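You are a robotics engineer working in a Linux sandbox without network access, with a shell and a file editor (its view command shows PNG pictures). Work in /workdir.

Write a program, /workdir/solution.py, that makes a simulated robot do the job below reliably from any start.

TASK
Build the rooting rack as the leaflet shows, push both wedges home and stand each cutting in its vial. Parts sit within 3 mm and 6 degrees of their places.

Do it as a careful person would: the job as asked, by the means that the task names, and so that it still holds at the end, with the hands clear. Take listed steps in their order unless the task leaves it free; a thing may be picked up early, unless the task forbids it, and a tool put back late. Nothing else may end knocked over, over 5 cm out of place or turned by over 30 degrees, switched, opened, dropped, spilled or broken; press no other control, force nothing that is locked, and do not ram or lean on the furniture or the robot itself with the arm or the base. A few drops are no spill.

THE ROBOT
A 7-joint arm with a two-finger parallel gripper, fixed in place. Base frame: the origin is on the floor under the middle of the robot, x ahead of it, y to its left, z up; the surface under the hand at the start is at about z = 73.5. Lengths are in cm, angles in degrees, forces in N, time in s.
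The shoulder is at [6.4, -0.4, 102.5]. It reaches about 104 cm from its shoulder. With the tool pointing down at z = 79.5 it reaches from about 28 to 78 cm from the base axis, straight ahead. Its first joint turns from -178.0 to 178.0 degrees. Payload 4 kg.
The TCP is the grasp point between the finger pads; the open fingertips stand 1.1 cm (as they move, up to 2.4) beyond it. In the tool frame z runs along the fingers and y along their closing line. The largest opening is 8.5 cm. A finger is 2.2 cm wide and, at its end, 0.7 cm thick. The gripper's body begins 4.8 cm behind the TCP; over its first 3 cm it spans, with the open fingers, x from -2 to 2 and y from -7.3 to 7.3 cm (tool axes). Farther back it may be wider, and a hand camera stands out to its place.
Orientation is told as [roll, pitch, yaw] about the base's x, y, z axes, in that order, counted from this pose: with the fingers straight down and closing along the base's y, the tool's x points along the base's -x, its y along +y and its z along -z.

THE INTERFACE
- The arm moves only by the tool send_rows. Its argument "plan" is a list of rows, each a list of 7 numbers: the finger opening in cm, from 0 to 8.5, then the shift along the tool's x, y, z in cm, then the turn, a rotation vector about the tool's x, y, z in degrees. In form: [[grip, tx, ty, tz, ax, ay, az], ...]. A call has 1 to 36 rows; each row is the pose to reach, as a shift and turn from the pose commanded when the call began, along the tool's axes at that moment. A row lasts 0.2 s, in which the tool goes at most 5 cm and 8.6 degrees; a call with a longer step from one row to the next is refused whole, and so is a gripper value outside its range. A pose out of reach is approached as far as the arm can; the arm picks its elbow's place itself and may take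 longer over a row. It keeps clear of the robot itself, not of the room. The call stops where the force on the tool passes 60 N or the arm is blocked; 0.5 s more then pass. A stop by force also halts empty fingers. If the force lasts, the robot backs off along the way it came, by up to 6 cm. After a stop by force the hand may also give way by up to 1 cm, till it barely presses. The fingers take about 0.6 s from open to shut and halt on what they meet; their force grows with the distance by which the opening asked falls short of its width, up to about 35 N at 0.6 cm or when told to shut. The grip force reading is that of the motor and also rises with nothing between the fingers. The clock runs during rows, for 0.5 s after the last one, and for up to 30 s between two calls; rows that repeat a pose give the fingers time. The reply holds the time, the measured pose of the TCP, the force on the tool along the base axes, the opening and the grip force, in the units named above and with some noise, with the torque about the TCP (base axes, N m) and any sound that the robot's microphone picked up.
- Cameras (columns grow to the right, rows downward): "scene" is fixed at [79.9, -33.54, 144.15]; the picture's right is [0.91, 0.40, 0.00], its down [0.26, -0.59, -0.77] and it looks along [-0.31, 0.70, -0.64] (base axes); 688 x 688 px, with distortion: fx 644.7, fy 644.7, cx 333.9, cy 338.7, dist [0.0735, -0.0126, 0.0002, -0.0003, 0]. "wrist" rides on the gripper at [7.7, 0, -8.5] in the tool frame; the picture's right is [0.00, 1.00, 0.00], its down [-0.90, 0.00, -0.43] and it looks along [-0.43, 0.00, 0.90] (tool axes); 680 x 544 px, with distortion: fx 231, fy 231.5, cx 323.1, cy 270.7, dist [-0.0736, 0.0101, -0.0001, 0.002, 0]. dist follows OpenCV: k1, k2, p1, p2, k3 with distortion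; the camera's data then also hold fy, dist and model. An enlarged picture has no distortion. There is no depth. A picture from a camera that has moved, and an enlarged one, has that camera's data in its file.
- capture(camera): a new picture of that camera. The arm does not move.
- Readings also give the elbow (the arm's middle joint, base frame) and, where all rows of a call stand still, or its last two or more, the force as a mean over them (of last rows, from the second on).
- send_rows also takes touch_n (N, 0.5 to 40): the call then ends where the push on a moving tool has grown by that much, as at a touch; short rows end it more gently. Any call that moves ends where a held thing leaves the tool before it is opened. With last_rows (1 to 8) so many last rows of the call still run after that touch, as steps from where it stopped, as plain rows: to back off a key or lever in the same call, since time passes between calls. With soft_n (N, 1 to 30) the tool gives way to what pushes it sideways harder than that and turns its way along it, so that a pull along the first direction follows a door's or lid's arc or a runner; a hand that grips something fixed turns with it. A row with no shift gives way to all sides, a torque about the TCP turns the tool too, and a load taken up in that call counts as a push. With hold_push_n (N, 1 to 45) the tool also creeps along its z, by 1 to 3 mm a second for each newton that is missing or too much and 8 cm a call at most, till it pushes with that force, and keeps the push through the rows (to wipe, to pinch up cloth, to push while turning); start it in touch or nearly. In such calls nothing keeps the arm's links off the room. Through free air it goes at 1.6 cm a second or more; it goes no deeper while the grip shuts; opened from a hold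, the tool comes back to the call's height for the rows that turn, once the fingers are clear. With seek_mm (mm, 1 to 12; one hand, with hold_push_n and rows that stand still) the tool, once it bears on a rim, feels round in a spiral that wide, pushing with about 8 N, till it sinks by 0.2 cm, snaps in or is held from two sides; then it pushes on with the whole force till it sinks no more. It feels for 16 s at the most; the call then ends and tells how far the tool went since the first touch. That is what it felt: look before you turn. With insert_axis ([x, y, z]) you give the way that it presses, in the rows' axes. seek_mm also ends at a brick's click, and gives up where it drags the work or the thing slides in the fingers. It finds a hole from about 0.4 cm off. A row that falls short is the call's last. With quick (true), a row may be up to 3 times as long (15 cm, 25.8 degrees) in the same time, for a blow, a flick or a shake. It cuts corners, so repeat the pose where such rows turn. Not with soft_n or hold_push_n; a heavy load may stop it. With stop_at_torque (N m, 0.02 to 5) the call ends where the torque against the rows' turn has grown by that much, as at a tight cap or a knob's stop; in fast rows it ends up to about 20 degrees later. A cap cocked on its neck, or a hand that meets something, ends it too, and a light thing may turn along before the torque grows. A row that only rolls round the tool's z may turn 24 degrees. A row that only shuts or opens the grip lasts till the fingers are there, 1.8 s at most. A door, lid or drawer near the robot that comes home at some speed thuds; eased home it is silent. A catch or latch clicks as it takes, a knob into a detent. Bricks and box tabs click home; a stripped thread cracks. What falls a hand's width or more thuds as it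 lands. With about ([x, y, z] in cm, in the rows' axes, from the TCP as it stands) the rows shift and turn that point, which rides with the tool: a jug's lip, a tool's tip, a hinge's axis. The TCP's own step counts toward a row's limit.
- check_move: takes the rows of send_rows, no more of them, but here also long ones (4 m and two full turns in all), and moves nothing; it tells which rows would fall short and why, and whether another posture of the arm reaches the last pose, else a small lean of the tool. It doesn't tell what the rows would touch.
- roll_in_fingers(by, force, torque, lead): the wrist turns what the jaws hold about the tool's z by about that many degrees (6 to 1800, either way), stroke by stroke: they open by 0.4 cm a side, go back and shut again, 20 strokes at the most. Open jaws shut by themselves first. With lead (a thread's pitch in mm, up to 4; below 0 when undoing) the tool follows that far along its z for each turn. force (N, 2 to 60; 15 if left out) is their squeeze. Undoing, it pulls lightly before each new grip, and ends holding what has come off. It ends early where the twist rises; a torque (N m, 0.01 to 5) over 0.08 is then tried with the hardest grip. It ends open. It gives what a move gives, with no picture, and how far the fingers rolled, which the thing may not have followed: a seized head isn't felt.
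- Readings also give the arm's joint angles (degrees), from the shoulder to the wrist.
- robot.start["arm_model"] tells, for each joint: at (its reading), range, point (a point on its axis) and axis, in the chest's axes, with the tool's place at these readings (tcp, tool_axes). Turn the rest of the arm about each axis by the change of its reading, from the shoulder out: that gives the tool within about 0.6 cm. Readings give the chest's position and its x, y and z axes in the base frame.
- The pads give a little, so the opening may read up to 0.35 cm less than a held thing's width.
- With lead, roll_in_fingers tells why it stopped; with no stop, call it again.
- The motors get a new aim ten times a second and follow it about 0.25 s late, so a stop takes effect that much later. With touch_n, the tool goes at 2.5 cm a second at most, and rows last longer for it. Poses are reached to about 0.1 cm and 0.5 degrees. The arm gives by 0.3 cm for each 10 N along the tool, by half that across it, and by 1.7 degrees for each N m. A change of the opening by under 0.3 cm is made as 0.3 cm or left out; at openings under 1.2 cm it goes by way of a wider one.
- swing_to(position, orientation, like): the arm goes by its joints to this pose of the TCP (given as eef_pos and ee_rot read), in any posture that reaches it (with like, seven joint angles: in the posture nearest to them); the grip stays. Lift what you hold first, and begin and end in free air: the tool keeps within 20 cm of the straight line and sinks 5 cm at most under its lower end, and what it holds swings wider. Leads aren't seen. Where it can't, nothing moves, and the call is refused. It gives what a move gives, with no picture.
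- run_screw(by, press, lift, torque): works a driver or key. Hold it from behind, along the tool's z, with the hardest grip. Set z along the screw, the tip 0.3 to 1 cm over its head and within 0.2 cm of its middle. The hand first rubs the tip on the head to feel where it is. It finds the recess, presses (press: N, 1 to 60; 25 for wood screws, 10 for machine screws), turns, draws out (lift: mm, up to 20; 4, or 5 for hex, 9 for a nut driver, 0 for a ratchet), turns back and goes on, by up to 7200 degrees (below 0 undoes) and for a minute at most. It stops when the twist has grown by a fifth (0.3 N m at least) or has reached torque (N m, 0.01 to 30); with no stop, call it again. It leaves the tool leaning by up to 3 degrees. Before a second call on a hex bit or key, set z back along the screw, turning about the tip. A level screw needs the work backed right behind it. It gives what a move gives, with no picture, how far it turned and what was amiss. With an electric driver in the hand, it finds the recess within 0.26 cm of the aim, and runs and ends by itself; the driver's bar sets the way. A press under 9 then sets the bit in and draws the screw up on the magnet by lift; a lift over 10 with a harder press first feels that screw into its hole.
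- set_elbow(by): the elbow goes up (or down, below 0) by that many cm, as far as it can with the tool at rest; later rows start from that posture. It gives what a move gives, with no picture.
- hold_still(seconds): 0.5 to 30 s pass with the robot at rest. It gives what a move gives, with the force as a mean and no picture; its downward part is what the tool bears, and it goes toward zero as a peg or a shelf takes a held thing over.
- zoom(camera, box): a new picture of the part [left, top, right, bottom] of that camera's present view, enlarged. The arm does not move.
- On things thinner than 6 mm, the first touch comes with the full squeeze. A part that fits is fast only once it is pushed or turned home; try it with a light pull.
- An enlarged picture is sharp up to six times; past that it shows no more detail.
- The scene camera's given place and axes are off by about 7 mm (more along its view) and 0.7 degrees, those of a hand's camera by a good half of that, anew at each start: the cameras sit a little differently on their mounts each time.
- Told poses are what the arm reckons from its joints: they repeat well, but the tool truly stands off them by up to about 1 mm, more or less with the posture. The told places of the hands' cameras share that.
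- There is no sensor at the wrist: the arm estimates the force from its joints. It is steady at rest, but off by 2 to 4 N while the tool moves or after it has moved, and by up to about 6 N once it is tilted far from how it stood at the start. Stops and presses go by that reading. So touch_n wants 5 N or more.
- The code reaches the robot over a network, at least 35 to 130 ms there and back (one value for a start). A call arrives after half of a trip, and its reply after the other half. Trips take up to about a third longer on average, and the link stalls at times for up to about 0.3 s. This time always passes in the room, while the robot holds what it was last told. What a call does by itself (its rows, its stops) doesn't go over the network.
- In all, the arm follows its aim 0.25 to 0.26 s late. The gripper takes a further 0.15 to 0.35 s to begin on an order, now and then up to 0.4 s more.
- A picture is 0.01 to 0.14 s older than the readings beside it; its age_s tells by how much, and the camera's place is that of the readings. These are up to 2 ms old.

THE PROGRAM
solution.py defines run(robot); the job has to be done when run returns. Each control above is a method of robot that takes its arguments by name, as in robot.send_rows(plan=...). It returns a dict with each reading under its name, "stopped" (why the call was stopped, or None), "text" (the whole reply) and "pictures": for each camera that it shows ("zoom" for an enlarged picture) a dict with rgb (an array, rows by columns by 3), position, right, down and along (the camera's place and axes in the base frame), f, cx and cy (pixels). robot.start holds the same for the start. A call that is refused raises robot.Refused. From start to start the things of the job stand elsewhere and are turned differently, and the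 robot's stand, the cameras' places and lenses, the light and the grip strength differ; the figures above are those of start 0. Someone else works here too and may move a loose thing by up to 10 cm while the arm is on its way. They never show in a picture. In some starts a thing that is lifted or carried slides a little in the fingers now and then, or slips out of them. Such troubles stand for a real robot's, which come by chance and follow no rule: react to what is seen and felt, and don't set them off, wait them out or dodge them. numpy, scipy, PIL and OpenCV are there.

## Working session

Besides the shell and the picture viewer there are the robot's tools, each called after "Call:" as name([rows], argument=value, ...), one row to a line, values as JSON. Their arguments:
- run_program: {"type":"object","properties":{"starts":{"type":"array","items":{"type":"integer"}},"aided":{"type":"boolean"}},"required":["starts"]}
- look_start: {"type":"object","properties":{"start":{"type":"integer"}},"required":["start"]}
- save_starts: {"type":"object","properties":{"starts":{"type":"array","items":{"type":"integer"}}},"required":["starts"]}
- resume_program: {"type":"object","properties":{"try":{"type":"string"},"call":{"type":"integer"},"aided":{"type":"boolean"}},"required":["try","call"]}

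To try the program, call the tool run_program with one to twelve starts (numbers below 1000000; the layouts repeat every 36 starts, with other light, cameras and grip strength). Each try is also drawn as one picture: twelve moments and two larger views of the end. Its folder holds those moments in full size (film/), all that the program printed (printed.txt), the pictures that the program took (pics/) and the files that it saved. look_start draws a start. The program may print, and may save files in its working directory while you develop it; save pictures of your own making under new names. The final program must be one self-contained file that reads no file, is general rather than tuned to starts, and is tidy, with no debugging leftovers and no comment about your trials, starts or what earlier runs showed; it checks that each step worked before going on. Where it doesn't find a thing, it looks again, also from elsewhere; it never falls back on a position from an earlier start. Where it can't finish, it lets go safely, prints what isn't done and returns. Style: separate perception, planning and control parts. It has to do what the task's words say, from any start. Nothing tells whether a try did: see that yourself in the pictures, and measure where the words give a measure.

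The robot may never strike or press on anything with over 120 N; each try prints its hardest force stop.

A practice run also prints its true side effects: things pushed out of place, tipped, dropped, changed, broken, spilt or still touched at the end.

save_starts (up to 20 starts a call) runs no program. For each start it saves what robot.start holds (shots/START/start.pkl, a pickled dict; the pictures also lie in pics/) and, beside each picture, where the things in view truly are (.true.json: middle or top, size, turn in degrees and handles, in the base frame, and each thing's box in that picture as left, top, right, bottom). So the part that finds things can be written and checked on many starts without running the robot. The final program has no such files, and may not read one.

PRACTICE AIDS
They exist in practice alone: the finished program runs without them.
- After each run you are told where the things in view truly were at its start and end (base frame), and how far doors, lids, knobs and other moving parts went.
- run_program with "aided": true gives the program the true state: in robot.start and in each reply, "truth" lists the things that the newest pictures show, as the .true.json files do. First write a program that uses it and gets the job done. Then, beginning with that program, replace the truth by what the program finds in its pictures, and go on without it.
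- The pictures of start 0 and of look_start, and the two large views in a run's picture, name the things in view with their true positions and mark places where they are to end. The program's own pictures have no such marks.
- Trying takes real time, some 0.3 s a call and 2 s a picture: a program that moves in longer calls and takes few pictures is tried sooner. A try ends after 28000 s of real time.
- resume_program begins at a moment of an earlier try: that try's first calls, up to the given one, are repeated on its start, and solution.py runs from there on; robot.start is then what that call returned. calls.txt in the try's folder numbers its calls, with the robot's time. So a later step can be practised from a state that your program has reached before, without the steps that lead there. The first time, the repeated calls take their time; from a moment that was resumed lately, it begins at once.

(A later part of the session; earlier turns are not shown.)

```bash
cd /workdir && cat src/10_kit.py src/12_kinds.py
```

```text
# ==================================================================================================
# The kit and the hand
# ==================================================================================================

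BOARD_HEIGHT = 74.4                    # over the floor, roughly; it is measured at the start
BOARD_X, BOARD_Y, TABLE_Z = (-44, 44), (-23.5, 9), -0.9
BASE_TOP, RAIL_SEAT, RAIL_TOP, SOCKET_FLOOR = 2.0, 8.0, 9.0, 0.8
MORTISE_X, SOCKETS_X, SLOT_Y = 13.8, (-9.6, -3.2, 3.2, 9.6), -3.5
VIAL_RADIUS, VIAL_LENGTH = 1.4, 11.0
RINGS = list(itertools.product((-31.0, -23.5), (-7.5, -16.0)))
TUBES = list(itertools.product((23.5, 32.0), (-7.5, -16.0)))
CHEEK_RESTS = (shift(-22.5, 1.5, 1.36), shift(22.5, 1.5, 1.36))
SLATE_REST, RAIL_REST = shift(-33.5, 2.5, 0.4), shift(0, -17.5, 1.2)


def pierced_top(half_width, z):
    """The top edges that the base and the rail share: outline, mortises and round holes."""
    return np.vstack([rectangle(span(17), span(half_width), z, 2.0)]
                     + [rectangle((x - 0.64, x + 0.64), span(1.64), z) for x in span(MORTISE_X)]
                     + [circle(1.46, z, x, count=10) for x in SOCKETS_X])


def mirrored(half_profile):
    return [(0, y, z) for y, z in half_profile] + [(0, -y, z) for y, z in half_profile[::-1]]


BASE = Shape(np.vstack([pierced_top(4.5, BASE_TOP),
                        rectangle(span(4.54), (SLOT_Y - 0.29, SLOT_Y + 0.29), BASE_TOP)]),
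             [box(span(17), span(4.5), (0, BASE_TOP))])
FIXTURES = Shape(
    np.vstack([circle(r, 1.2, x, y, 8) for x, y in RINGS for r in (1.48, 2.0)]
              + [circle(r, 5.4, x, y, 8) for x, y in TUBES for r in (1.1, 1.7)]),
    [post(2.0, (0, 1.2), x, y) for x, y in RINGS] + [post(1.7, (0, 5.4), x, y) for x, y in TUBES]
    + [box((x - 1.7, x + 1.7), (-1.3, 4.3), (0, 1.2)) for x in span(22.5)]
    + [box((-39.05, -27.95), (1.3, 3.7), (0, 1.2))]
    + [box((x - 0.5, x + 0.5), (-20.7, -14.3), (0, 1.2)) for x in span(6.4)])

# A cheek's origin is amid its lower shoulders, a cutting's under its collar, the others' underneath.
CHEEK = Shape(
    np.vstack([prism(mirrored([(2.67, 0.03), (2.67, 5.97)]), 0.57 * X, 0.9),
               prism(mirrored([(1.6, -1), (1.6, 0)]), 0.6 * X, 0.6),
               prism(mirrored([(1.6, 6), (1.6, 8.6)]), 0.6 * X, 0.6),
               prism(mirrored([(0.64, 7), (0.64, 7.86)]), 0.6 * X, 0.6),
               rectangle(span(0.45), span(1.45), 8.75, 0.6)]),
    [box(span(0.6), span(2.7), (0, 6)), box(span(0.6), span(1.6), (-1.15, 8.75))],
    opaque=[box(span(0.58), span(2.68), (0.02, 5.98)), box(span(0.6), span(1.6), (-1, 8.6))])
SLATE = Shape(block(span(4.5), 0.25, (0, 4), 0.9), [box(span(4.5), span(0.25), (0, 4))])
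RAIL = Shape(np.vstack([pierced_top(2.5, 1.0), rectangle(span(17), span(2.5), 0.0, 2.0)]),
             [box(span(17), span(2.5), (0, 1))])
WEDGE_HEAD = box((-2.2, -0.4), span(0.6), (0, 2))
WEDGE = Shape(
    np.vstack([block((-2.18, -0.42), 0.58, (0.02, 1.98)), block((-0.4, 2.0), 0.6, (0, 0.8)),
               outline(np.array(mirrored([(0.4, 0.2), (0.4, 0.6)])) + 2.2 * X, 0.6)]),
    [WEDGE_HEAD, box(span(2.2), span(0.6), (0, 0.8))],
    opaque=[WEDGE_HEAD.swollen(-0.02), box((-0.5, 2.0), span(0.6), (0, 0.8)),
            box((1.9, 2.2), span(0.4), (0.2, 0.6))])
VIAL = Shape(np.vstack([circle(1.4, VIAL_LENGTH), circle(1.14, VIAL_LENGTH), circle(1.13, 0.5)]),
             [post(VIAL_RADIUS, (0, VIAL_LENGTH))],
             [(VIAL_RADIUS, 0.2, VIAL_LENGTH), (1.13, 0.5, VIAL_LENGTH)], [])
VIAL_ENDS = Shape(np.vstack([VIAL.edges, circle(1.2, 0), circle(1.4, 0.2)]), VIAL.solids, [], [])
END_FOR_END = shift(VIAL_LENGTH * Z) @ turn(X, 180)
CORK = [post(1.45, (0, 1.3)), post(1.35, (1.2, 1.4)), post(1.05, (-0.9, 0))]
STEM = post(0.2, (-5, 5.2))
LEAF_FAN = [box(span(2.2), span(0.7), (3.2, 6.0)), box(span(1.2), span(0.7), (6.0, 7.9))]
CUTTING = Shape(
    np.vstack([circle(r, z) for r, z in ((1.35, 1.4), (1.45, 1.3), (1.45, 0), (0.93, -1))]),
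    [*CORK, STEM, *LEAF_FAN],
    [(1.45, 0, 1.3), (1.05, -0.88, 0), (0.2, -4.8, -1), (0.2, 1.4, 3.0)], [*CORK, STEM])
LEAFLET = Shape(rectangle(span(21), (0, 29.7), 0.0, 2.5), [box(span(21), (-0.5, 29.7), (-0.8, 0))])
LEAFLET_LEAN = shift(0, 0, -0.3) @ turn(X, 60)

PAD_LENGTH = 3.75
FINGERS_DOWN = np.diag([-1.0, 1.0, -1.0])   # the tool's axes at zero roll, pitch and yaw


def fingertip(opening):
    """How far the fingertips stand beyond the TCP; the fingers swing on links."""
    return np.sqrt(5.715 ** 2 - (opening / 2 - 0.52) ** 2) - 3.28


def link(a, b, half_width, half_thickness):
    a, b = np.array(a, float), np.array(b, float)
    return Solid(frame((a + b) / 2, b - a, X), (half_width, half_thickness, norm(b - a) / 2 + 0.5))


@lru_cache(maxsize=None)
def hand_solids(opening):
    """The hand in the tool frame, pads first."""
    tip, half = fingertip(opening), opening / 2
    crank = np.interp(opening, (0, 4, 8.5), (5.7, 6.3, 6.3)), -6.3 - 0.29 * opening
    finger = [box(span(1.1), (half, half + 0.7), (tip - PAD_LENGTH, tip)),
              box(span(0.75), (half + 0.7, half + 1.35), (tip - 4.2, tip - 0.65)),
              box(span(1.4), (half + 0.15, half + 2.5), (tip - 5.6, tip - 3.9)),
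              link((0, half + 2.5, tip - 5), (0, *crank), 1.7, 0.65),
              link((0, half + 0.75, tip - 4.6), (0, 1.27, -7.9), 1.95, 0.6),
              link((0, 3.5, -8.6), (0, *crank), 0.6, 0.8)]
    return [part.moved(turn(Z, side)) for part in finger for side in (0, 180)] + [
        box(span(1.5), span(2.6), (-7, -4.8)), box(span(1.5), span(4.2), (-10.2, -6.8)),
        post(3.8, (-24, -10.1)), box((-5.7, -3.4), span(1.4), (-12.5, -8.2)),
        box((3.5, 8), span(4.8), (-17.7, -13.9)), box((3.5, 7), span(0.7), (-13.3, -10.2)),
        box((6.2, 9.9), span(1.4), (-11.7, -8.1))]


@lru_cache(maxsize=None)
def hand_skin(opening):
    return np.vstack([solid.skin(0.6 if k < 4 else 1.5)
                      for k, solid in enumerate(hand_solids(opening))])


@dataclass
class Pinch:
    """A place on a part where two opposite faces can be gripped."""
    centre: tuple
    across: np.ndarray
    width: float
    depths: tuple       # how far past the centre the fingertips may reach, best first
    cost: float = 0.0


@dataclass(eq=False)
class Kind:
    """A sort of part: its shape, its colours, how it comes to rest and where it can be held."""
    name: str
    shape: Shape
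    colours: list       # (colour, the solids of that colour)
    rests: list         # poses on level ground, up to a shift and a turn about the vertical
    pinches: list
    turns: int = 1      # so many turns about its own z axis look alike; 0 for any
    slack: tuple = 0, 0  # how far it strays from such a rest: height, tilt
    is_soft: bool = False


def lying(axis, angle, height):
    return shift(0, 0, height) @ turn(axis, angle)


def all_round(z, width, depths, cost=0.0):
    return [Pinch((0, 0, z), heading(angle), width, depths, cost) for angle in range(0, 180, 15)]


CHEEKS = Kind("cheek", CHEEK, [("wood", CHEEK.solids)], [lying(Y, 90, 0.6)],
              [Pinch((0, 0, 6.4), X, 1.2, (1.2,)), Pinch((0, 0, 7.8), Y, 3.2, (1.3, 0.5), 1.0),
               Pinch((0, 0, 5.0), Y, 5.4, (1.0, 0.3, -0.2), 1.5)], 2)
SLATES = Kind("slate", SLATE, [("slate", [SLATE.solids[0].swollen(0.2)])],
              [lying(X, -90, 0.25), lying(X, 90, 0.25)],
              [Pinch((x, 0, 3.0), Y, 0.5, (1.1,), 0.3 * abs(x)) for x in (0, -2, 2)])
RAILS = Kind("top rail", RAIL, [("wood", RAIL.solids)], [np.eye(4)],
             [Pinch((x, 0, 0.5), Y, 5.0, (0.9, 0.3), 0.4 * abs(x)) for x in (0, -2, 2)], 2)
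WEDGES = Kind("wedge", WEDGE, [("walnut", WEDGE.solids)],
              [np.eye(4), lying(X, 90, 0.6), lying(X, -90, 0.6), lying(Y, -90, 2.2)],
              [Pinch((-1.75, 0, 1.2), Y, 1.2, (0.8, 0.4, 0.0)),
               *(Pinch((x, 0, 0.6), Y, 1.2, (0.3, 0.0), 2.0) for x in (-1, 0, 1, 1.8)),
               Pinch((0, 0, 0.7), X, 4.4, (0.35, 0.0), 3.0),
               Pinch((-1.3, 0, 1), Z, 2.0, (0.2, -0.42), 2.0),
               Pinch((-1.0, 0, 1), Z, 2.0, (0.2, -0.2), 2.0)])
VIALS = Kind("vial", VIAL, [("glass", VIAL.solids)], [np.eye(4), lying(X, 90, VIAL_RADIUS)],
             all_round(9.8, 2.8, (1.1, 0.5)) + all_round(6.5, 2.8, (1.0, 0.5), 2.0), 0)
CUTTINGS = {
    colour: Kind(f"{colour} cutting", CUTTING, [(colour, LEAF_FAN), ("wood", CORK)],
                 [lying(X, 96, 1.55)],
                 all_round(1.3, 2.9, (0.7, 0.4))
                 + [Pinch((x, 0, 0.2), Z, 2.45, (-0.35,), 3.0 + abs(x)) for x in (0, -0.5, 0.5)],
                 0, (0.15, 8), True)
    for colour in ("purple", "green", "red", "yellow")}


@dataclass(eq=False)
class Part:
    kind: Kind
    pose: np.ndarray = None     # None while its whereabouts are unknown
    fitted: bool = False        # whether it is in its place in the rack
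    hints: tuple = ()           # poses near which it may be, while it is lost
    evidence: float = 0.0       # how much speaks for it lying this way round and not the other

    def lose(self):
        self.pose, self.hints = None, (self.pose,)

    @property
    def solids(self):
        return [] if self.pose is None else moved(self.kind.shape.solids, self.pose)

    @property
    def hiders(self):
        return [] if self.pose is None else moved(self.kind.shape.opaque, self.pose)

    @property
    def points(self):
        return apply(self.pose, self.kind.shape.skin)


@dataclass
class Seat:
    """A place in the rack."""
    name: str
    kind: Kind
    pose: np.ndarray
    entry: np.ndarray           # from where the part is let go back to where it starts to go in
    mouths: list                # the points to watch as it goes in, in the part's frame
    short: tuple = 0, 0, 0      # from its place to where it is let go, if it is pressed home after
    part: Part = None           # the part that sits in it

    def poses(self, base):
        count = self.kind.turns or 24
        return np.array([base @ self.pose @ turn(Z, 360 * k / count) for k in range(count)])

    def goals(self, base):
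        return self.poses(base @ shift(self.short))

    def miss(self, base, pose):
        """How far the middle of a part at this pose is from its place, and how far it is turned."""
        middle = self.kind.shape.skin.mean(0) * Z
        distance = norm(apply(pose, middle) - apply(base @ self.pose, middle))
        if self.kind.turns:
            return distance, min(gap(goal, pose)[1] for goal in self.poses(base))
        return distance, angle_between(pose[:3, 2], Z)

    def takes(self, base, pose):
        distance, angle = self.miss(base, pose)
        return distance < 0.35 + 1.35 * norm(self.short) and angle < 6


def rack_seats(leaf_order):
    """The rack's places in the leaflet's order."""
    sides = (("left", -1), ("right", 1))
    return [
        *(Seat(f"{name} cheek", CHEEKS, shift(side * MORTISE_X, 0, BASE_TOP), 1.15 * Z, [2 * Z])
          for name, side in sides),
        Seat("slate", SLATES, shift(0, SLOT_Y, SOCKET_FLOOR), (BASE_TOP - SOCKET_FLOOR) * Z, [2 * Z]),
        Seat("top rail", RAILS, shift(0, 0, RAIL_SEAT), 2.75 * Z,
             [x * X + 2 * Z for x in span(MORTISE_X)]),
        *(Seat(f"{name} wedge", WEDGES, shift(side * 14.0, 0, RAIL_TOP) @ turn(Z, 90 + 90 * side),
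               0.9 * side * X, [-X], 1.7 * side * X) for name, side in sides),
        *(Seat(f"vial {k + 1}", VIALS, shift(x, 0, SOCKET_FLOOR), (RAIL_TOP - SOCKET_FLOOR) * Z,
               [11 * Z]) for k, x in enumerate(SOCKETS_X)),
        *(Seat(f"{colour} cutting", CUTTINGS[colour], shift(x, 0, SOCKET_FLOOR + VIAL_LENGTH),
               4.8 * Z, [Z]) for colour, x in zip(leaf_order, SOCKETS_X))]


ABOVE_VIALS = 12.5  # the height at which the hand passes over everything loose
BLANKET = box(span(70), (-70, 32), (-5, ABOVE_VIALS - 2.8))
OFF_TABLE = [box(span(70), (-60, -26.2), span(30)), box((52, 70), span(60), span(30)),
             box((-70, -52), span(60), span(30))]


class Bench:
    """What is known of the things on the table."""

    GROUND = [box(BOARD_X, BOARD_Y, (-3, 0)), box(span(70), (-25, 70), (-5, TABLE_Z))]
    FENCE = [box(span(5), (-30, 70), (-5, 90)).moved(shift(x, 0, 0)) for x in span(74)]

    def __init__(self):
        self.base, self.leaflet, self.reference = np.eye(4), None, None
        self.parts = [*(Part(CHEEKS, rest) for rest in CHEEK_RESTS), Part(SLATES, SLATE_REST),
                      Part(RAILS, RAIL_REST), *map(Part, [WEDGES] * 2 + [VIALS] * 4),
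                      *map(Part, CUTTINGS.values())]

    def loose(self, *kinds):
        return [part for part in self.parts if not part.fitted and (not kinds or part.kind in kinds)]

    def known(self, *kinds):
        return [part for part in self.loose(*kinds) if part.pose is not None]

    def fitted(self, *kinds):
        return [part for part in self.parts if part.fitted and (not kinds or part.kind in kinds)]

    def lost(self):
        """The parts to look for, the plainest to see first."""
        return sorted((part for part in self.parts if part.pose is None),
                      key=lambda part: (part.kind is VIALS, part.kind is WEDGES))

    def accept(self, seat, part):
        part.pose = min(seat.poses(self.base), key=lambda pose: gap(pose, part.pose)[1])
        part.fitted, seat.part = True, part

    def rack(self, *without):
        return [*moved(BASE.solids, self.base),
                *(solid for part in self.fitted() if part not in without for solid in part.solids)]

    def rack_top(self):
        """The parts into which the next part goes, as one shape."""
        pieces = [(part.kind.shape, part.pose) for part in self.fitted(CHEEKS, RAILS, VIALS)]
        pieces += [] if self.fitted(RAILS) else [(BASE, self.base)]
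        return Shape(np.vstack([apply(pose, shape.edges) for shape, pose in pieces]),
                     [solid for shape, pose in pieces for solid in moved(shape.opaque, pose)])

    def move_rack(self, by):
        self.base = by @ self.base
        for part in self.fitted():
            part.pose = by @ part.pose

    def clutter(self, *without):
        """Everything else that stands about; glass, which topples, gets a wider berth."""
        return [*self.FENCE, *FIXTURES.solids, *moved(LEAFLET.solids, self.leaflet),
                *(solid.swollen(0.4 * (part.kind is VIALS)) for part in self.loose()
                  if part not in without for solid in part.solids)]

    def solids(self, *without):
        return [*self.GROUND, *self.rack(*without), *self.clutter(*without)]

    def obstacles(self, *without):
        """What a travelling hand avoids; loose things may have been moved to anywhere."""
        return [BLANKET, *self.solids(*without)]

    def hiders(self, *without):
        return [*moved(BASE.solids, self.base), *FIXTURES.solids,
                *(solid for part in self.parts if part not in without for solid in part.hiders)]
```

```bash
cd /workdir && cat src/34_transfers.py src/20_fitting.py
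```

```text
# ==================================================================================================
# Planning: grasps and transfers
# ==================================================================================================

PLAY = 1.2          # by so much the fingers open wider than a part
LOCKED = 3.0        # the width across a cheek and the head of a wedge that is home
REGRASP = 8.0       # the cost of putting a part down and taking it up again


@lru_cache(maxsize=None)
def hand_sweep(width):
    """The room that the hand takes up, open and shut on a part of this width."""
    shut = hand_skin(width)
    return np.vstack([hand_skin(width + PLAY), shut[shut[:, 2] > -3]]) if width else shut


@lru_cache(maxsize=None)
def grasps_of(kind):
    """The tool poses in the part's frame that fit round it, with their widths and costs."""
    grasps = []
    for pinch in kind.pinches:
        first = unit(np.cross(pinch.across, Z if pinch.across[2] == 0 else X))
        tools, costs = [], []
        for angle, side, (rank, depth) in itertools.product(
                range(0, 360, 10), (1, -1), enumerate(pinch.depths)):
            z = turn(pinch.across, angle)[:3, :3] @ first
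            tools.append(frame(pinch.centre + (depth - fingertip(pinch.width)) * z, z,
                               side * np.cross(pinch.across, z)))
            costs.append(pinch.cost + 0.5 * rank)
        skin = hand_sweep(pinch.width)
        pads = (skin[:, 2] > -1.5) & (np.abs(skin[:, 1]) < pinch.width / 2 + 0.2)
        room = clearance(carried(np.array(tools), skin[~pads]), kind.shape.solids, 0.3)
        grasps += [(tool, pinch.width, cost)
                   for tool, cost, free in zip(tools, costs, room > 0.12) if free]
    return tuple(map(np.array, zip(*grasps)))


@dataclass
class Transfer:
    """A way of taking a part to a goal."""
    part: Part
    grasp: np.ndarray       # the tool in the part's frame
    width: float
    goal: np.ndarray
    pick: np.ndarray        # the arm's postures at either end
    place: np.ndarray
    cost: float
    seat: Seat = None       # None for a move that only puts the part somewhere else


@dataclass
class Nudge:
    """A way of pushing a part that cannot be gripped where it lies, with the fingers shut."""
    part: Part
    tool: np.ndarray        # where the push starts, in the part's frame
    posture: np.ndarray
    stroke: np.ndarray      # how the tool moves from there
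    goal: np.ndarray        # roughly where that takes the part


def hover_height(tools, width):
    """How far over each tool pose the hand is clear of everything loose."""
    tips = np.array([(x, 0, fingertip(width)) for x in span(1.1)])
    return np.maximum(4.0, ABOVE_VIALS - carried(tools, tips)[..., 2].min(1))


class Planner:
    """Chooses grasps, and the moves that have to come first where a part cannot go directly."""

    def __init__(self, arm, bench):
        self.arm, self.bench = arm, bench
        self.shunned = []   # tool poses at which the hand has been hindered

    @property
    def kinematics(self):
        return self.arm.kinematics

    def stations(self, tools, widths, without, entry=None):
        """The posture for each tool pose and what it costs; infinite where the hand cannot be.

        With an entry the pose is one of letting go: the hand comes that way and draws back.
        """
        postures, costs = np.zeros((len(tools), 7)), np.full(len(tools), np.inf)
        tilt = np.degrees(np.arccos(np.clip(-tools[:, 2, 2], -1, 1)))
        mishaps = sum(((np.abs(tools - pose) < (0.25, 0.25, 0.25, 1.5)).all((1, 2))
                       for pose in self.shunned), np.zeros(len(tools)))
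        usable = (tilt < 82) & (np.abs(tools[:, 2, 1]) < (0.3 if entry is None else 1)) & (mishaps < 3)
        solids = self.bench.solids(*without)
        for width in set(widths):
            at, skin = np.flatnonzero(usable & (widths == width)), hand_sweep(width)
            room = np.ones(len(at))
            ways = [(0 * Z, 0)] + ([] if entry is None else [(entry / 2, 0), (entry, 0), (0 * Z, 3)])
            for offset, back in ways:
                if len(at):
                    poses = shift(offset) @ tools[at] @ shift(0, 0, -back)
                    room = np.minimum(room, self.room(poses, skin, without))
                    at, room = at[room > 0.2], room[room > 0.2]
            if not len(at):
                continue
            postures[at], valid = self.kinematics.solve(tools[at])
            above = tools[at].copy()
            above[:, :3, 3] += (hover_height(above, width)[:, None] * Z if entry is None
                                else entry + 3 * Z)
            q, reached = self.kinematics.follow(above, postures[at], 6, tolerance=1.0 if entry is None else 0.1)
            valid &= (reached & (np.abs(q - postures[at]).max(1) < 40)
                      & (arm_clearance(self.kinematics, postures[at], solids) > 0.5))
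            cost = (4 * (1 - room) ** 2 + (tilt[at] / 50) ** 2 + (tilt[at] / 70) ** 10 + 2 * mishaps[at]
                    + self.kinematics.strain(postures[at]) + self.kinematics.strain(q))
            costs[at] = np.where(valid, cost, np.inf)
        return postures, costs

    def room(self, tools, skin, without):
        """The hand's clearance; the ground and the rack are better known than the rest."""
        points, bench = carried(tools, skin), self.bench
        return np.min([np.interp(clearance(points, bench.GROUND, 0.4), (0, 0.2, 0.4), (0, 0.2, 1)),
                       2.5 * clearance(points, bench.rack(*without), 0.4),
                       clearance(points, bench.clutter(*without), 1.0)], 0)

    def transfers(self, part, goals, entry, ignored=()):
        """The ways of taking a part to one of the goals with a single grasp, best first."""
        grasps, widths, costs = grasps_of(part.kind)
        without = part, *ignored
        strays = [solid for other in self.bench.loose() if other not in without
                  for solid in other.solids]
        goals = goals[clearance(carried(goals, part.kind.shape.skin), strays) > 0.5]
        picks, pick_costs = self.stations(part.pose @ grasps, widths, without)
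        ranked = [k for k in np.argsort(costs + pick_costs) if np.isfinite(pick_costs[k])]
        found = []
        while ranked and len(goals):
            if found and min(t.cost for t in found) < (costs + pick_costs)[ranked[0]] + 1.5:
                break
            batch, ranked = np.split(ranked, [max(8, 500 // len(goals))])
            k, j = np.array(list(itertools.product(batch, range(len(goals))))).T
            places, place_costs = self.stations(goals[j] @ grasps[k], widths[k], without, entry)
            total = (costs + pick_costs)[k] + place_costs + np.abs(places - picks[k]).max(1) / 200
            found += [Transfer(part, grasps[k[i]], widths[k[i]], goals[j[i]], picks[k[i]], places[i],
                               total[i]) for i in np.flatnonzero(np.isfinite(total))]
            ranked = list(ranked)
        return sorted(found, key=lambda transfer: transfer.cost)

    def free_spots(self, part, rest):
        """Poses for setting a part down on the board, well away from the work still to come."""
        places = ground_grid((-40, 40), (-20, 4), 0, 2.0).reshape(-1, 3)
        centred = shift(-apply(rest, part.kind.shape.skin.mean(0)) * (1, 1, 0)) @ rest
        things = [s for s in self.bench.solids(part) if s not in self.bench.GROUND]
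        needed = [*BASE.solids, *(solid for other in self.bench.loose(CHEEKS, SLATES, RAILS, WEDGES, VIALS)
                                  if other is not part for solid in other.solids)]
        merit = (0.5 * np.minimum(distance_from(needed, places + Z), 10)
                 - 0.3 * np.abs(norm((places - self.kinematics.shoulder)[:, :2], axis=1) - 50).clip(10))
        spots = []
        for yaw in range(0, 360, 30):
            poses = np.array([shift(place) @ turn(Z, yaw) @ centred for place in places])
            points = carried(poses, part.kind.shape.skin[::3])
            room = clearance(points, things, 4.0)
            inside = box(BOARD_X, BOARD_Y, span(99)).distance(points).max(1) < -1.0
            score = np.where(inside & (room > 0.8), merit + room, -np.inf)
            for _ in range(2):
                best = np.argmax(score)
                if np.isfinite(score[best]):
                    spots.append(poses[best])
                score[norm(places - places[best], axis=1) < 8] = -np.inf
        return np.array(spots).reshape(-1, 4, 4)

    def aside(self, part, depth=1):
        """A transfer that gets a part out of the way, or first one that hinders this."""
        rest = max(part.kind.rests, key=lambda rest: rest[2, :3] @ part.pose[2, :3])
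        spots = self.free_spots(part, rest)
        return (next(iter(self.transfers(part, spots, Z)), None)
                or (self.clearing(part, spots, Z, depth - 1) if depth else None))

    def clearing(self, part, goals, entry, depth=1):
        """A transfer that takes away something loose that is in the way."""
        ends = np.array([part.points.mean(0), goals[0, :3, 3]])
        near = sorted(((distance_from(other.solids, ends).min(), k, other) for k, other in enumerate(
            self.bench.known(VIALS, WEDGES, *CUTTINGS.values())) if other is not part))
        suspects = [other for distance, _, other in near if distance < 14][:4]
        if not suspects or not self.transfers(part, goals, entry, suspects):
            return None
        for count in range(1, len(suspects) + 1):
            for group in itertools.combinations(suspects, count):
                if self.transfers(part, goals, entry, group):
                    move = next(filter(None, (self.aside(other, depth) for other in group)), None)
                    if move:
                        return move
        return None

    def staging(self, part, goals, entry):
        """The first of the transfers that take a part to a goal by way of putting it down."""
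        grasps, widths, costs = grasps_of(part.kind)

        def costs_at(poses, entry=None):
            return np.array([self.stations(pose @ grasps, widths, [part], entry)[1] for pose in poses])

        at_start = costs_at([part.pose])
        spots = np.concatenate([self.free_spots(part, rest) for rest in part.kind.rests])
        if np.isinf(at_start).all() or not len(spots):
            return None
        at_spot, onward = costs_at(spots), costs_at(goals, entry).min(0)
        for _ in range(3):  # what remains to do from each spot, and with each grasp
            remains = (at_spot + costs + onward).min(1)
            onward = np.minimum(onward, (at_spot + REGRASP + remains[:, None]).min(0))
        total = (at_start + costs + at_spot).min(1) + remains
        return next((move for k in np.argsort(total) if total[k] < np.inf
                     for move in self.transfers(part, spots[[k]], Z)), None)

    def pressing(self, seat, part):
        """The tool pose and posture in which the fingers hold a wedge's head against its cheek."""
        tools = np.array([
            self.bench.base @ seat.pose @ frame((-0.7, 0, 0.95 + 0.6 * abs(lean)), lean * Y - Z, side * Y)
            @ shift(0, 0, -fingertip(LOCKED)) for lean in np.linspace(-0.6, 0.6, 9) for side in (1, -1)])
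        postures, costs = self.stations(tools, np.full(len(tools), LOCKED + 2), [part])
        best = np.argmin(costs + np.abs(postures - self.arm.joints).max(1) / 400)
        return (tools[best], postures[best]) if costs[best] < np.inf else None

    def pushers(self, part, middle, way):
        """Poses of the shut hand just behind a part that is to be pushed one way."""
        poses, backs = [], np.arange(0.8, 4, 0.2)
        outward = unit((middle - self.kinematics.shoulder) * (1, 1, 0))
        for side, lean in itertools.product(range(0, 360, 90), (0, 0.15, 0.4)):
            tip = frame(middle + 0.4 * Z, lean * outward - Z, heading(bearing(way) + side))
            tools = np.array([shift(-back * way) @ tip @ shift(0, 0, -fingertip(0)) for back in backs])
            clear = clearance(carried(tools, hand_skin(0)), part.solids) > 0.14
            poses += [tools[np.argmax(clear)]] if clear.any() else []
        return np.array(poses).reshape(-1, 4, 4)

    def nudging(self, part):
        """A push that gets a part to where the fingers fit round it."""
        shape, (grasps, widths, costs) = part.kind.shape, grasps_of(part.kind)
        body = part.solids[0].pose[:3, 3]
        things = [solid for solid in self.bench.solids(part) if solid not in self.bench.GROUND]
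        along = bearing(apply(part.pose, np.ptp(shape.skin, axis=0) ** 4) - part.pose[:3, 3])
        best = np.inf, None
        for angle, distance in itertools.product(range(0, 360, 30), (2.0, 3.5, 5.0)):
            way = heading(along + angle)
            path = np.array([shift(d * way) @ part.pose for d in np.linspace(0, distance, 6)])
            room = clearance(carried(path, shape.skin), things)
            jam = max(0, min(room[0], 0) - room.min())
            tools = self.pushers(part, body, way)
            if jam > 0.8 or not len(tools):
                continue
            postures, start_costs = self.stations(tools, np.zeros(len(tools)), [part])
            stroke = (distance + 0.3) * way
            cost = start_costs + self.stations(shift(stroke) @ tools, np.zeros(len(tools)), [part])[1]
            k = np.argmin(cost)
            cost = cost[k] + 0.3 * distance + 6 * jam + abs(np.sin(np.radians(angle)))
            if cost < best[0]:
                cost += (costs + self.stations(path[-1] @ grasps, widths, [part])[1]).min()
            if cost < best[0]:
                best = cost, Nudge(part, inv(part.pose) @ tools[k], postures[k], stroke, path[-1])
        return best[1]

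    def next_move(self, seat):
        """The next transfer towards filling the seat; None if there is none."""
        parts, goals = self.bench.known(seat.kind), seat.goals(self.bench.base)
        parts.sort(key=lambda part: norm(part.pose[:3, 3] - goals[0, :3, 3]))
        for part in parts:
            for move in self.transfers(part, goals, seat.entry):
                return replace(move, seat=seat)
        for helper in (self.clearing, self.staging):
            for part in parts:
                move = helper(part, goals, seat.entry)
                if move:
                    return move
        return next(filter(None, (self.nudging(part) for part in parts if part.kind is not VIALS)), None)

    def onward(self, move, goals=None):
        """The best way on with the grasp that the hand has; None if there is none."""
        if goals is None:
            goals = move.seat.goals(self.bench.base) if move.seat else move.goal[None]
        places, costs = self.stations(goals @ move.grasp, np.full(len(goals), move.width), [move.part],
                                      move.seat.entry if move.seat else Z)
        best = np.argmin(costs + np.abs(places - self.arm.joints).max(1) / 100)
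        return replace(move, goal=goals[best], place=places[best]) if costs[best] < np.inf else None

    def retreat(self, move):
        """A way of putting down the part in the hand; None if there is none."""
        spots = np.concatenate([self.free_spots(move.part, rest) for rest in move.part.kind.rests])
        return self.onward(replace(move, seat=None), spots) if len(spots) else None


# ==================================================================================================
# Perception: pictures and edge fitting
# ==================================================================================================

class View:
    """A picture with its camera, and the hand as it stood then."""

    def __init__(self, picture, camera, reading):
        self.rgb = np.asarray(picture["rgb"], np.float32)
        self.size = np.array(self.rgb.shape[1::-1])
        self.focal = np.array([picture["f"], picture.get("fy", picture["f"])])
        self.centre = np.array([picture["cx"], picture["cy"]]) - 0.5
        self.distortion = picture.get("dist", np.zeros(5))
        axes = Rotation.from_matrix(np.c_[picture["right"], picture["down"], picture["along"]])
        self.told = rigid(axes.as_matrix(), picture["position"]), told_tool(reading)
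        self.name, self.opening = camera, round(reading["grip_width"], 1)
        self.camera, self.tool = self.told

    def locate(self, board, mount_error):
        """Puts the view into the board frame."""
        self.camera, self.tool = inv(board) @ self.told[0] @ mount_error, inv(board) @ self.told[1]
        return self

    def silhouette(self, solids):
        mask = np.zeros(self.rgb.shape[:2], np.uint8)
        for solid in solids:
            local = apply(inv(self.camera), solid.skin(1.5))
            local = local[(local[:, 2] > 1) & (norm(local[:, :2], axis=1) < 2.3 * local[:, 2])]
            if len(local):
                cv2.fillConvexPoly(mask, cv2.convexHull(np.int32(np.rint(self.pixels(local)))), 1)
        return mask

    @property
    def eye(self):
        return self.camera[:3, 3]

    def pixels(self, local):
        """Where points given in the camera's axes appear."""
        k1, k2, p1, p2, k3 = self.distortion
        xy = np.clip(local[..., :2] / np.maximum(local[..., 2:], 1e-3), -2.5, 2.5)
        x, y = xy[..., 0], xy[..., 1]
        r2 = x * x + y * y
        radial = 1 + r2 * (k1 + r2 * (k2 + r2 * k3))
        return np.stack([x * radial + 2 * p1 * x * y + p2 * (r2 + 2 * x * x),
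                         y * radial + 2 * p2 * x * y + p1 * (r2 + 2 * y * y)],
                        -1) * self.focal + self.centre

    def project(self, points):
        return self.pixels(apply(inv(self.camera), points))

    def shows(self, points, hiders=()):
        """Which points lie inside the picture, and neither behind the hand nor behind a hider."""
        local = apply(inv(self.camera), points)
        uv = self.pixels(local)
        seen = (local[..., 2] > 2) & (uv > 3).all(-1) & (uv < self.size - 4).all(-1)
        hand = hand_solids(self.opening)[:-4 if self.name == "wrist" else None]
        for solid in [*(solid.swollen(0.08) for solid in moved(hand, self.tool)), *hiders]:
            seen[seen] = ~solid.hides(self.eye, points[seen])
        return seen


def told_tool(reading):
    rotation = Rotation.from_euler("xyz", reading["ee_rot"], degrees=True).as_matrix()
    return rigid(rotation @ FINGERS_DOWN, reading["eef_pos"])


def sample(image, uv):
    """The image's values at the given pixels."""
    flat = np.asarray(uv, np.float32).reshape(-1, 2)
    padded = np.resize(flat, (-(-len(flat) // 1024), 1024, 2))
    values = cv2.remap(image, padded, None, cv2.INTER_LINEAR, borderMode=cv2.BORDER_REPLICATE)
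    return values.reshape(padded.size // 2, -1)[:len(flat)].reshape(uv.shape[:-1] + image.shape[2:])


def visible_pieces(view, shape, pose, hiders=()):
    """The pieces of a shape's edges that a view shows in full."""
    pieces = shape.pieces(apply(inv(pose), view.eye))
    probes = apply(pose, pieces[:, ::3])
    seen = view.shows(probes, [*hiders, *moved(shape.opaque, pose)]).all(1)
    ends = view.project(probes)
    return pieces[seen & (norm(ends[:, 0] - ends[:, -1], axis=1) > 1.5)]


REACH = 40      # samples to either side of a model edge
CONTRAST = 7.0  # grey levels of an edge that is just plain to see


def scan_edges(view, curves, x, spread):
    """Looks for the picture's edges across each model piece.

    Gives how each piece moves with the parameters and, for each place across it, where the nearest
    edge is and how plain; all in samples, whose size in pixels comes last.
    """
    uv = view.pixels(curves(x))
    normal = unit(np.gradient(uv, axis=1)[..., ::-1] * (1, -1))
    rate = np.stack([((view.pixels(curves(x + step)) - uv) * normal).sum(-1).mean(1) / 1e-3
                     for step in 1e-3 * np.eye(len(x))], 1)
    size = np.maximum(0.6, 2.5 * norm(rate * spread, axis=1) / REACH)
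    across = size[:, None, None] * np.arange(-REACH, REACH + 1)
    profile = sample(view.rgb, uv[:, :, None] + normal[:, :, None] * across[..., None]).mean(1)
    slope = 3.0 * norm(ndimage.gaussian_filter1d(profile, 1.5, axis=1, order=1), axis=2)
    before, after = np.roll(slope, 1, 1), np.roll(slope, -1, 1)
    peak = ((slope > before) & (slope >= after) & (slope > 0.5 * CONTRAST)
            & (slope > 0.3 * ndimage.maximum_filter1d(slope, 11, axis=1)))
    peak[:, [0, -1]], slope[:, [0, -1]] = True, 0
    place = np.arange(-REACH, REACH + 1) + np.clip(
        0.5 * (before - after) / (before - 2 * slope + after - 1e-9), -0.5, 0.5)
    nearest = tuple(ndimage.distance_transform_edt(~peak, (1e3, 1), False, True))
    plain = slope ** 2 / (slope ** 2 + CONTRAST ** 2)
    return rate / size[:, None], place[nearest], plain[nearest], size


def align(sightings, spread, guesses=120, rounds=3, trust=3.0):
    """Finds the parameters that lay model edges on the pictures' edges.

    A sighting is a view and a function from the parameters to edge pieces in that camera's axes.
    The parameters are expected within about their spread of zero; the more trust in that, the less
    they follow weak evidence. Gives them, and the share of the pieces that an edge supports.
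    """
    spread, random = np.asarray(spread, float), np.random.default_rng(0)
    x, support = np.zeros(len(spread)), 0.0
    for narrow in 0.3 ** np.arange(rounds):
        scans = [scan_edges(view, curves, x, spread * narrow)
                 for view, curves in sightings]
        rate, place, plain, _ = (np.concatenate(column) for column in zip(*scans))
        rows, prior = np.arange(len(rate)), np.diag(trust / spread ** 2)
        moments = (rate[:, :, None] * rate[:, None, :]).reshape(len(rate), -1)
        steps = random.normal(size=(guesses if narrow == 1 else 12, len(x))) * spread * narrow
        steps[0] = 0
        for width in (7, 5, 4, 3, 2, 1.6, 1.6, 1.6):
            offset = steps @ rate.T
            at = np.clip(np.rint(offset).astype(int) + REACH, 0, 2 * REACH)
            miss = place[rows, at] - offset
            weight = plain[rows, at] * np.exp(-0.5 * (miss / width) ** 2)
            stiffness = (weight @ moments).reshape(-1, len(x), len(x)) + prior
            pull = (weight * miss) @ rate - (x + steps) @ prior
            steps += np.linalg.solve(stiffness, pull[..., None])[..., 0]
        best = np.argmax(weight.sum(1) - 0.5 * (((x + steps) / spread) ** 2).sum(1))
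        x, support = x + steps[best], weight[best].mean()
    return x, support


def fit_pose(views, shape, pose, spread, hiders=(), axes=None, **search):
    """Refines a shape's pose; gives it with its support, which is NaN if too little is in view.

    The spread is the expected error along and about the axes of the pose `axes`, which by default
    is the shape's own. A zero holds that freedom still.
    """
    axes, spread = pose if axes is None else axes, np.asarray(spread, float)
    free = np.eye(6)[spread > 0]

    def posed(x):
        return axes @ twist(x @ free) @ inv(axes) @ pose

    def sighting(view, pieces):
        return view, lambda x: apply(inv(view.camera) @ posed(x), pieces)

    shown = [(view, visible_pieces(view, shape, pose, hiders)) for view in views]
    sightings = [sighting(view, pieces) for view, pieces in shown if len(pieces)]
    if sum(len(pieces) for _, pieces in shown) < 8:
        return pose, np.nan
    x, support = align(sightings, spread[spread > 0], **search)
    return posed(x), support


def best_fit(fits):
    """The first of several (pose, support), unless a later one is clearly better."""
    return max(enumerate(fits), key=lambda fit: np.nan_to_num(fit[1][1]) - 0.06 * bool(fit[0]))[1]
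```

```bash
cd /workdir && cat dev/log.py exp/r.py dev/ed.py dev/build.sh; cat dev/lg; cat dev/gf.py; cat dev/t_h2.py; ls runs | tail -20
```

```text
# ---- development logging (not part of the final program) ----
import pickle, time, traceback, sys, copy
np.set_printoptions(suppress=True, linewidth=200, precision=2)
_LOG = open('log.txt', 'w'); _T0 = time.time(); _S = dict(n=0, job=None, truth=None); _FITS = []
def log(*a):
    print(f"#{_S['n']}", *a, file=_LOG, flush=True)
class _Spy:
    def __init__(self, robot): self._r = robot; self.start = robot.start; self.Refused = robot.Refused
    def __getattr__(self, name):
        f = getattr(self._r, name)
        def call(**k):
            try: r = f(**k)
            except self.Refused as e:
                log('REFUSED', name, str(e)[:150]); raise
            _S['n'] += 1
            for p in r.get('pictures', {}).values(): p['call'] = _S['n']; _S.setdefault('pics', []).append(_S['n'])
            if 'truth' in r and r.get('pictures'): _S['truth'] = r['truth']
            if 'eef_pos' in r:
                arm = _S['job'].arm; T = inv(arm.board) @ told_tool(r)
                snd = [l[:80] for l in r['text'].replace('heard: \n','heard: ').split('\n') if 'sound' in l or 'heard' in l]
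                log(f"  {name[:5]} n{len(k.get('plan', []))}", {a: b for a, b in k.items() if a not in ('plan', 'position', 'orientation', 'like')} or '', f"t{r['t']:.0f}", T[:3, 3], 'F', np.round(arm.board[:3, :3].T @ r['force'], 1), 'g', r['grip_width'], r['grasp_force'], (r['stopped'] or '')[:70], *snd)
            return r
        return call
_vi = View.__init__
def _view_init(self, picture, *a):
    _vi(self, picture, *a); self.call = picture.get('call', 0)
View.__init__ = _view_init
def _light(v):
    w = copy.copy(v); w.rgb = None; return w.__dict__
_fp = fit_pose
_NAMES = {id(globals()[n]): n for n in 'BASE CHEEK SLATE RAIL WEDGE VIAL CUTTING LEAFLET LANDMARKS'.split()}
def fit_pose(views, shape, pose, spread, hiders=(), axes=None, **k):
    out, s = _fp(views, shape, pose, spread, hiders, axes, **k)
    chain = [sys._getframe(i).f_code.co_name for i in (1, 2, 3, 4, 5)]
    if 'find' not in chain and 'held_pose' not in chain:
        A = pose if axes is None else axes
        who = next(c for c in chain if c not in ('settle_pose', '<listcomp>', '<genexpr>', 'best_fit', '<lambda>'))
        log(' fit', who, _NAMES.get(id(shape), 'rack'), [v.call for v in views][:4], untwist(inv(A) @ out @ inv(pose) @ A), f's{s:.2f}', 'at', out[:3, 3])
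        _FITS.append(dict(who=who, shape=_NAMES.get(id(shape)) or shape.edges, views=[_light(v) for v in views], pose=pose, spread=spread, hiders=[(h.pose, h.half, h.is_round) for h in hiders], axes=axes, out=out, s=s, k=k))
    return out, s
_hp = held_pose
def held_pose(views, shape, pose, A, hiders):
    out, s = _hp(views, shape, pose, A, hiders)
    log(' held', _NAMES.get(id(shape)), [v.call for v in views][:4], untwist(inv(A) @ out @ inv(pose) @ A), f's{s:.2f}', 'at', out[:3, 3])
    _FITS.append(dict(who='in_hand', shape=_NAMES.get(id(shape)), views=[_light(v) for v in views], pose=pose, spread=None, hiders=[(h.pose, h.half, h.is_round) for h in hiders], axes=A, out=out, s=s, k={}))
    return out, s
_ff = Finder.find
def _find(self, kind, *a):
    p, s = _ff(self, kind, *a); log(' found', kind.name, None if p is None else (p[:3, 3], p[:3, 2]), round(s, 2)); return p, s
Finder.find = _find
_nm = Planner.next_move
def _next(self, seat):
    m = _nm(self, seat)
    if isinstance(m, Nudge): log('PLAN nudge', m.part.kind.name, m.part.pose[:3, 3], m.stroke); return m
    f = m and bool(m.seat); tl = lambda T: round(angle_between(T[:3, 2], -Z))
    log('PLAN', seat.name, m and (m.part.kind.name, m.part.pose[:3, 3], '>', m.goal[:3, 3], f, m.width, tl(m.part.pose @ m.grasp), tl(m.goal @ m.grasp), round(m.cost, 1)))
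    return m
Planner.next_move = _next
_st = Job.step
def _step(self, seat):
    b = self.bench
    if not self.hand.move: pickle.dump(dict(n=_S['n'], start={k: v for k, v in self.arm.robot.start.items() if k != 'pictures'}, board=self.arm.board, mount=self.arm.mount_errors, opening=self.arm.opening,
                     base=b.base, leaflet=b.leaflet, reference=b.reference, parts=[(p.pose, p.fitted) for p in b.parts], order=[s.name.split()[0] for s in self.seats[-4:]],
                     seats=[b.parts.index(s.part) if s.part else None for s in self.seats]), open(f"state{_S['n']}.pkl", 'wb'))
    log('STEP', seat.name, 'real', round(time.time() - _T0))
    return _st(self, seat)
Job.step = _step
_cs = colour_share
def colour_share(views, part, *a):
    r = _cs(views, part, *a); log(' share', sys._getframe(1).f_code.co_name, part.kind.name, round(float(r), 2)); return r
_se = Scout.check_seated
def _seated(self, seat, part, place):
    try: _se(self, seat, part, place)
    finally: log('SEATED', seat.name, part.pose is not None and np.array(seat.miss(self.bench.base, part.pose)))
Scout.check_seated = _seated
def restore(robot, path):
    d = pickle.load(open(path, 'rb')); now = robot.start
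    robot.start = d['start']
    job = _S['job'] = Job(robot); arm, b = job.arm, job.bench
    arm.reading, arm.mount_errors, arm.opening = now, d['mount'] if isinstance(d['mount'], dict) else dict(wrist=d['mount'], scene=np.eye(4)), d['opening']; arm.set_board(d['board'])
    b.base = d.get('base', np.eye(4))
    b.leaflet, b.reference = d['leaflet'], d['reference']
    for p, (pose, fitted) in zip(b.parts, d['parts']): p.pose, p.fitted = pose, fitted
    job.seats = rack_seats(d['order'])
    for s, k in zip(job.seats, d['seats']): s.part = None if k is None else b.parts[k]
    _S['n'] = d['n']; arm.told_aim = told_tool(now)
    return job
def main(robot):
    job = _S['job'] = Job(robot); job.run()
_print = print
def print(*a, **k):
    _print(*a, **k)
    if 'file' not in k: log('PRINT', *a)
def run(robot):
    try: main(_Spy(robot))
    except Exception: print(traceback.format_exc()[-900:])
    pickle.dump(_FITS, open('fits.pkl', 'wb')); pickle.dump(_S.get('pics', []), open('piccalls.pkl', 'wb'))
    print('calls', _S['n'], 'real', round(time.time() - _T0), 't', _S['job'].arm.reading['t'])

def resume(robot, path):
    job = restore(robot, path)
    job.scout.survey = lambda: None; seats = job.seats; globals()['rack_seats'] = lambda o: seats; fl = job.fill
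    job.fill = lambda seat: seat.part or fl(seat); job.run()

def main(robot):
    resume(robot, '/workdir/runs/031_start0/state858.pkl')
def sub(f,a,b):
    f='/workdir/src/'+f if not f.startswith('dev/') else '/workdir/'+f
    s=open(f).read(); assert s.count(a)==1,(f,s.count(a),a); open(f,'w').write(s.replace(a,b))
def cut(f,start,end,new):
    f='/workdir/src/'+f; s=open(f).read(); i=s.index(start); j=s.index(end,i) if end else len(s); open(f,'w').write(s[:i]+new+s[j:])
#!/bin/bash
cd /workdir
cat src/*.py "$@" > solution.py
python3 -c "import ast;ast.parse(open('solution.py').read())"
#!/bin/bash
# lg RUN from to [all]
awk -v a=$2 -v b=$3 '{n=substr($1,2)+0; if(n>=a&&n<=b)print}' /workdir/runs/$1/log.txt | if [ -z "$4" ]; then grep -v " fit follow_rack\| fit at_rack\| share \|STEP"; else cat; fi | sed 's/np.float64//g; s/array//g; s/  */ /g' | cut -c1-170
import re,sys,glob
for r in sys.argv[1:]:
    print('==',r); cur=None; out=[]
    for l in open(f'runs/{r}/log.txt'):
        if ' PLAN ' in l:
            m=re.search(r"\('(\w+) cutting'.*np.float64\((2\.\d+)\)",l)
            cur=[l.split()[0],m.group(1),m.group(2),[]] if m else None
            if 'nudge' in l: cur=[l.split()[0],l.split()[3],'nudge',[]]
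            if cur: out.append(cur)
        m=re.search(r" g ([\d.]+) ([\d.]+)",l)
        if cur and m and float(m.group(2))>2: cur[3].append((float(m.group(1)),float(m.group(2))))
    for c in out:
        if c[3] or c[2]=='nudge': print(c[:3], c[3][:3], 'max',max([f for _,f in c[3]] or [0]))
from common import *
import collections, itertools
def variant(trust, sides):
    def held(views, shape, expected, pads, hiders):
        def fit(pose, reach, swing, guesses, trust):
            return fit_pose(views, shape, pose, (reach, 0.1, reach, 0.3, swing, 0.3), hiders, pads, trust=trust, guesses=guesses)
        def refined(pose):
            pose, support = fit(pose, 0.12, 1, 120, 100)
            count = sum(len(visible_pieces(view, shape, pose, hiders)) for view in views)
            return np.nan_to_num(support - 0.28) * count, support, pose
        best = refined(expected)
        needed = 3 + 1.25 * max(best[0], 0)
        for swing, slide, side in itertools.product((0, -15, 15, -30, 30, -48, 48), (0, 0.8, 1.6), sides):
            if swing and best[1] > 0.62: break
            if swing and side: continue
            start = pads @ shift(side, 0, slide) @ turn(Y, swing) @ inv(pads) @ expected
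            other = refined(fit(start, 0.5, 8, 300, trust)[0])
            away = norm(apply(other[2], shape.skin) - apply(expected, shape.skin), axis=1).max()
            merit = other[0] - gap(other[2], expected)[1] / 8
            if merit > needed and away > 0.3: best, needed = other, merit
        return best[2], best[1]
    return held
VS=dict(old=variant(100,(0,)), t5=variant(5,(0,)), t5s=variant(5,(0,-0.7,0.7)), t100s=variant(100,(0,-0.7,0.7)))
rng=np.random.default_rng(int(sys.argv[1])); res=collections.defaultdict(list)
for run in sys.argv[2:]:
    F=load_fits(run); seen=collections.Counter()
    for f in F:
        if f['who']=='in_hand' and f['s']>0.42 and not (run=='031_start4' and f['name']=='SLATE'):
            seen[f['name']]+=1
            if seen[f['name']] not in ((1,2,3) if f['name']=='SLATE' else (2,)): continue
            V=f['get'](); pads=f['axes']; sh=f['shape']; truth=f['out']; row=[]
            steps=(np.zeros(6), np.r_[rng.uniform(0.5,1)*rng.choice([-1,1]),0,rng.normal()*0.2,0,0,0], np.r_[rng.normal()*0.4,0,rng.uniform(0.3,1.5),0,rng.normal()*7,0])
            for k,step in enumerate(steps):
                for n,h in VS.items():
                    p,s=h(V,sh,pads@inv(twist(step))@inv(pads)@truth,pads,f['hiders'])
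                    e=norm(apply(p,sh.skin)-apply(truth,sh.skin),axis=1).max(); row.append(f"{e:.1f}"); res[k,n].append(e)
                row.append('|')
            print(run[4:],f['name'],f['calls'][0],round(f['s'],2),*row,flush=True)
for k,v in res.items(): print(k,len(v),(np.array(v)>0.25).sum())
031_start0
031_start2
031_start3
031_start4
031_start42
031_start5
031_start7
031_start9
032_start0
033_start0
034_start0
035_start0
036_start0
037_start0
038_start0
039_start0
040_start0
041_start0
042_start0
043_start0
```

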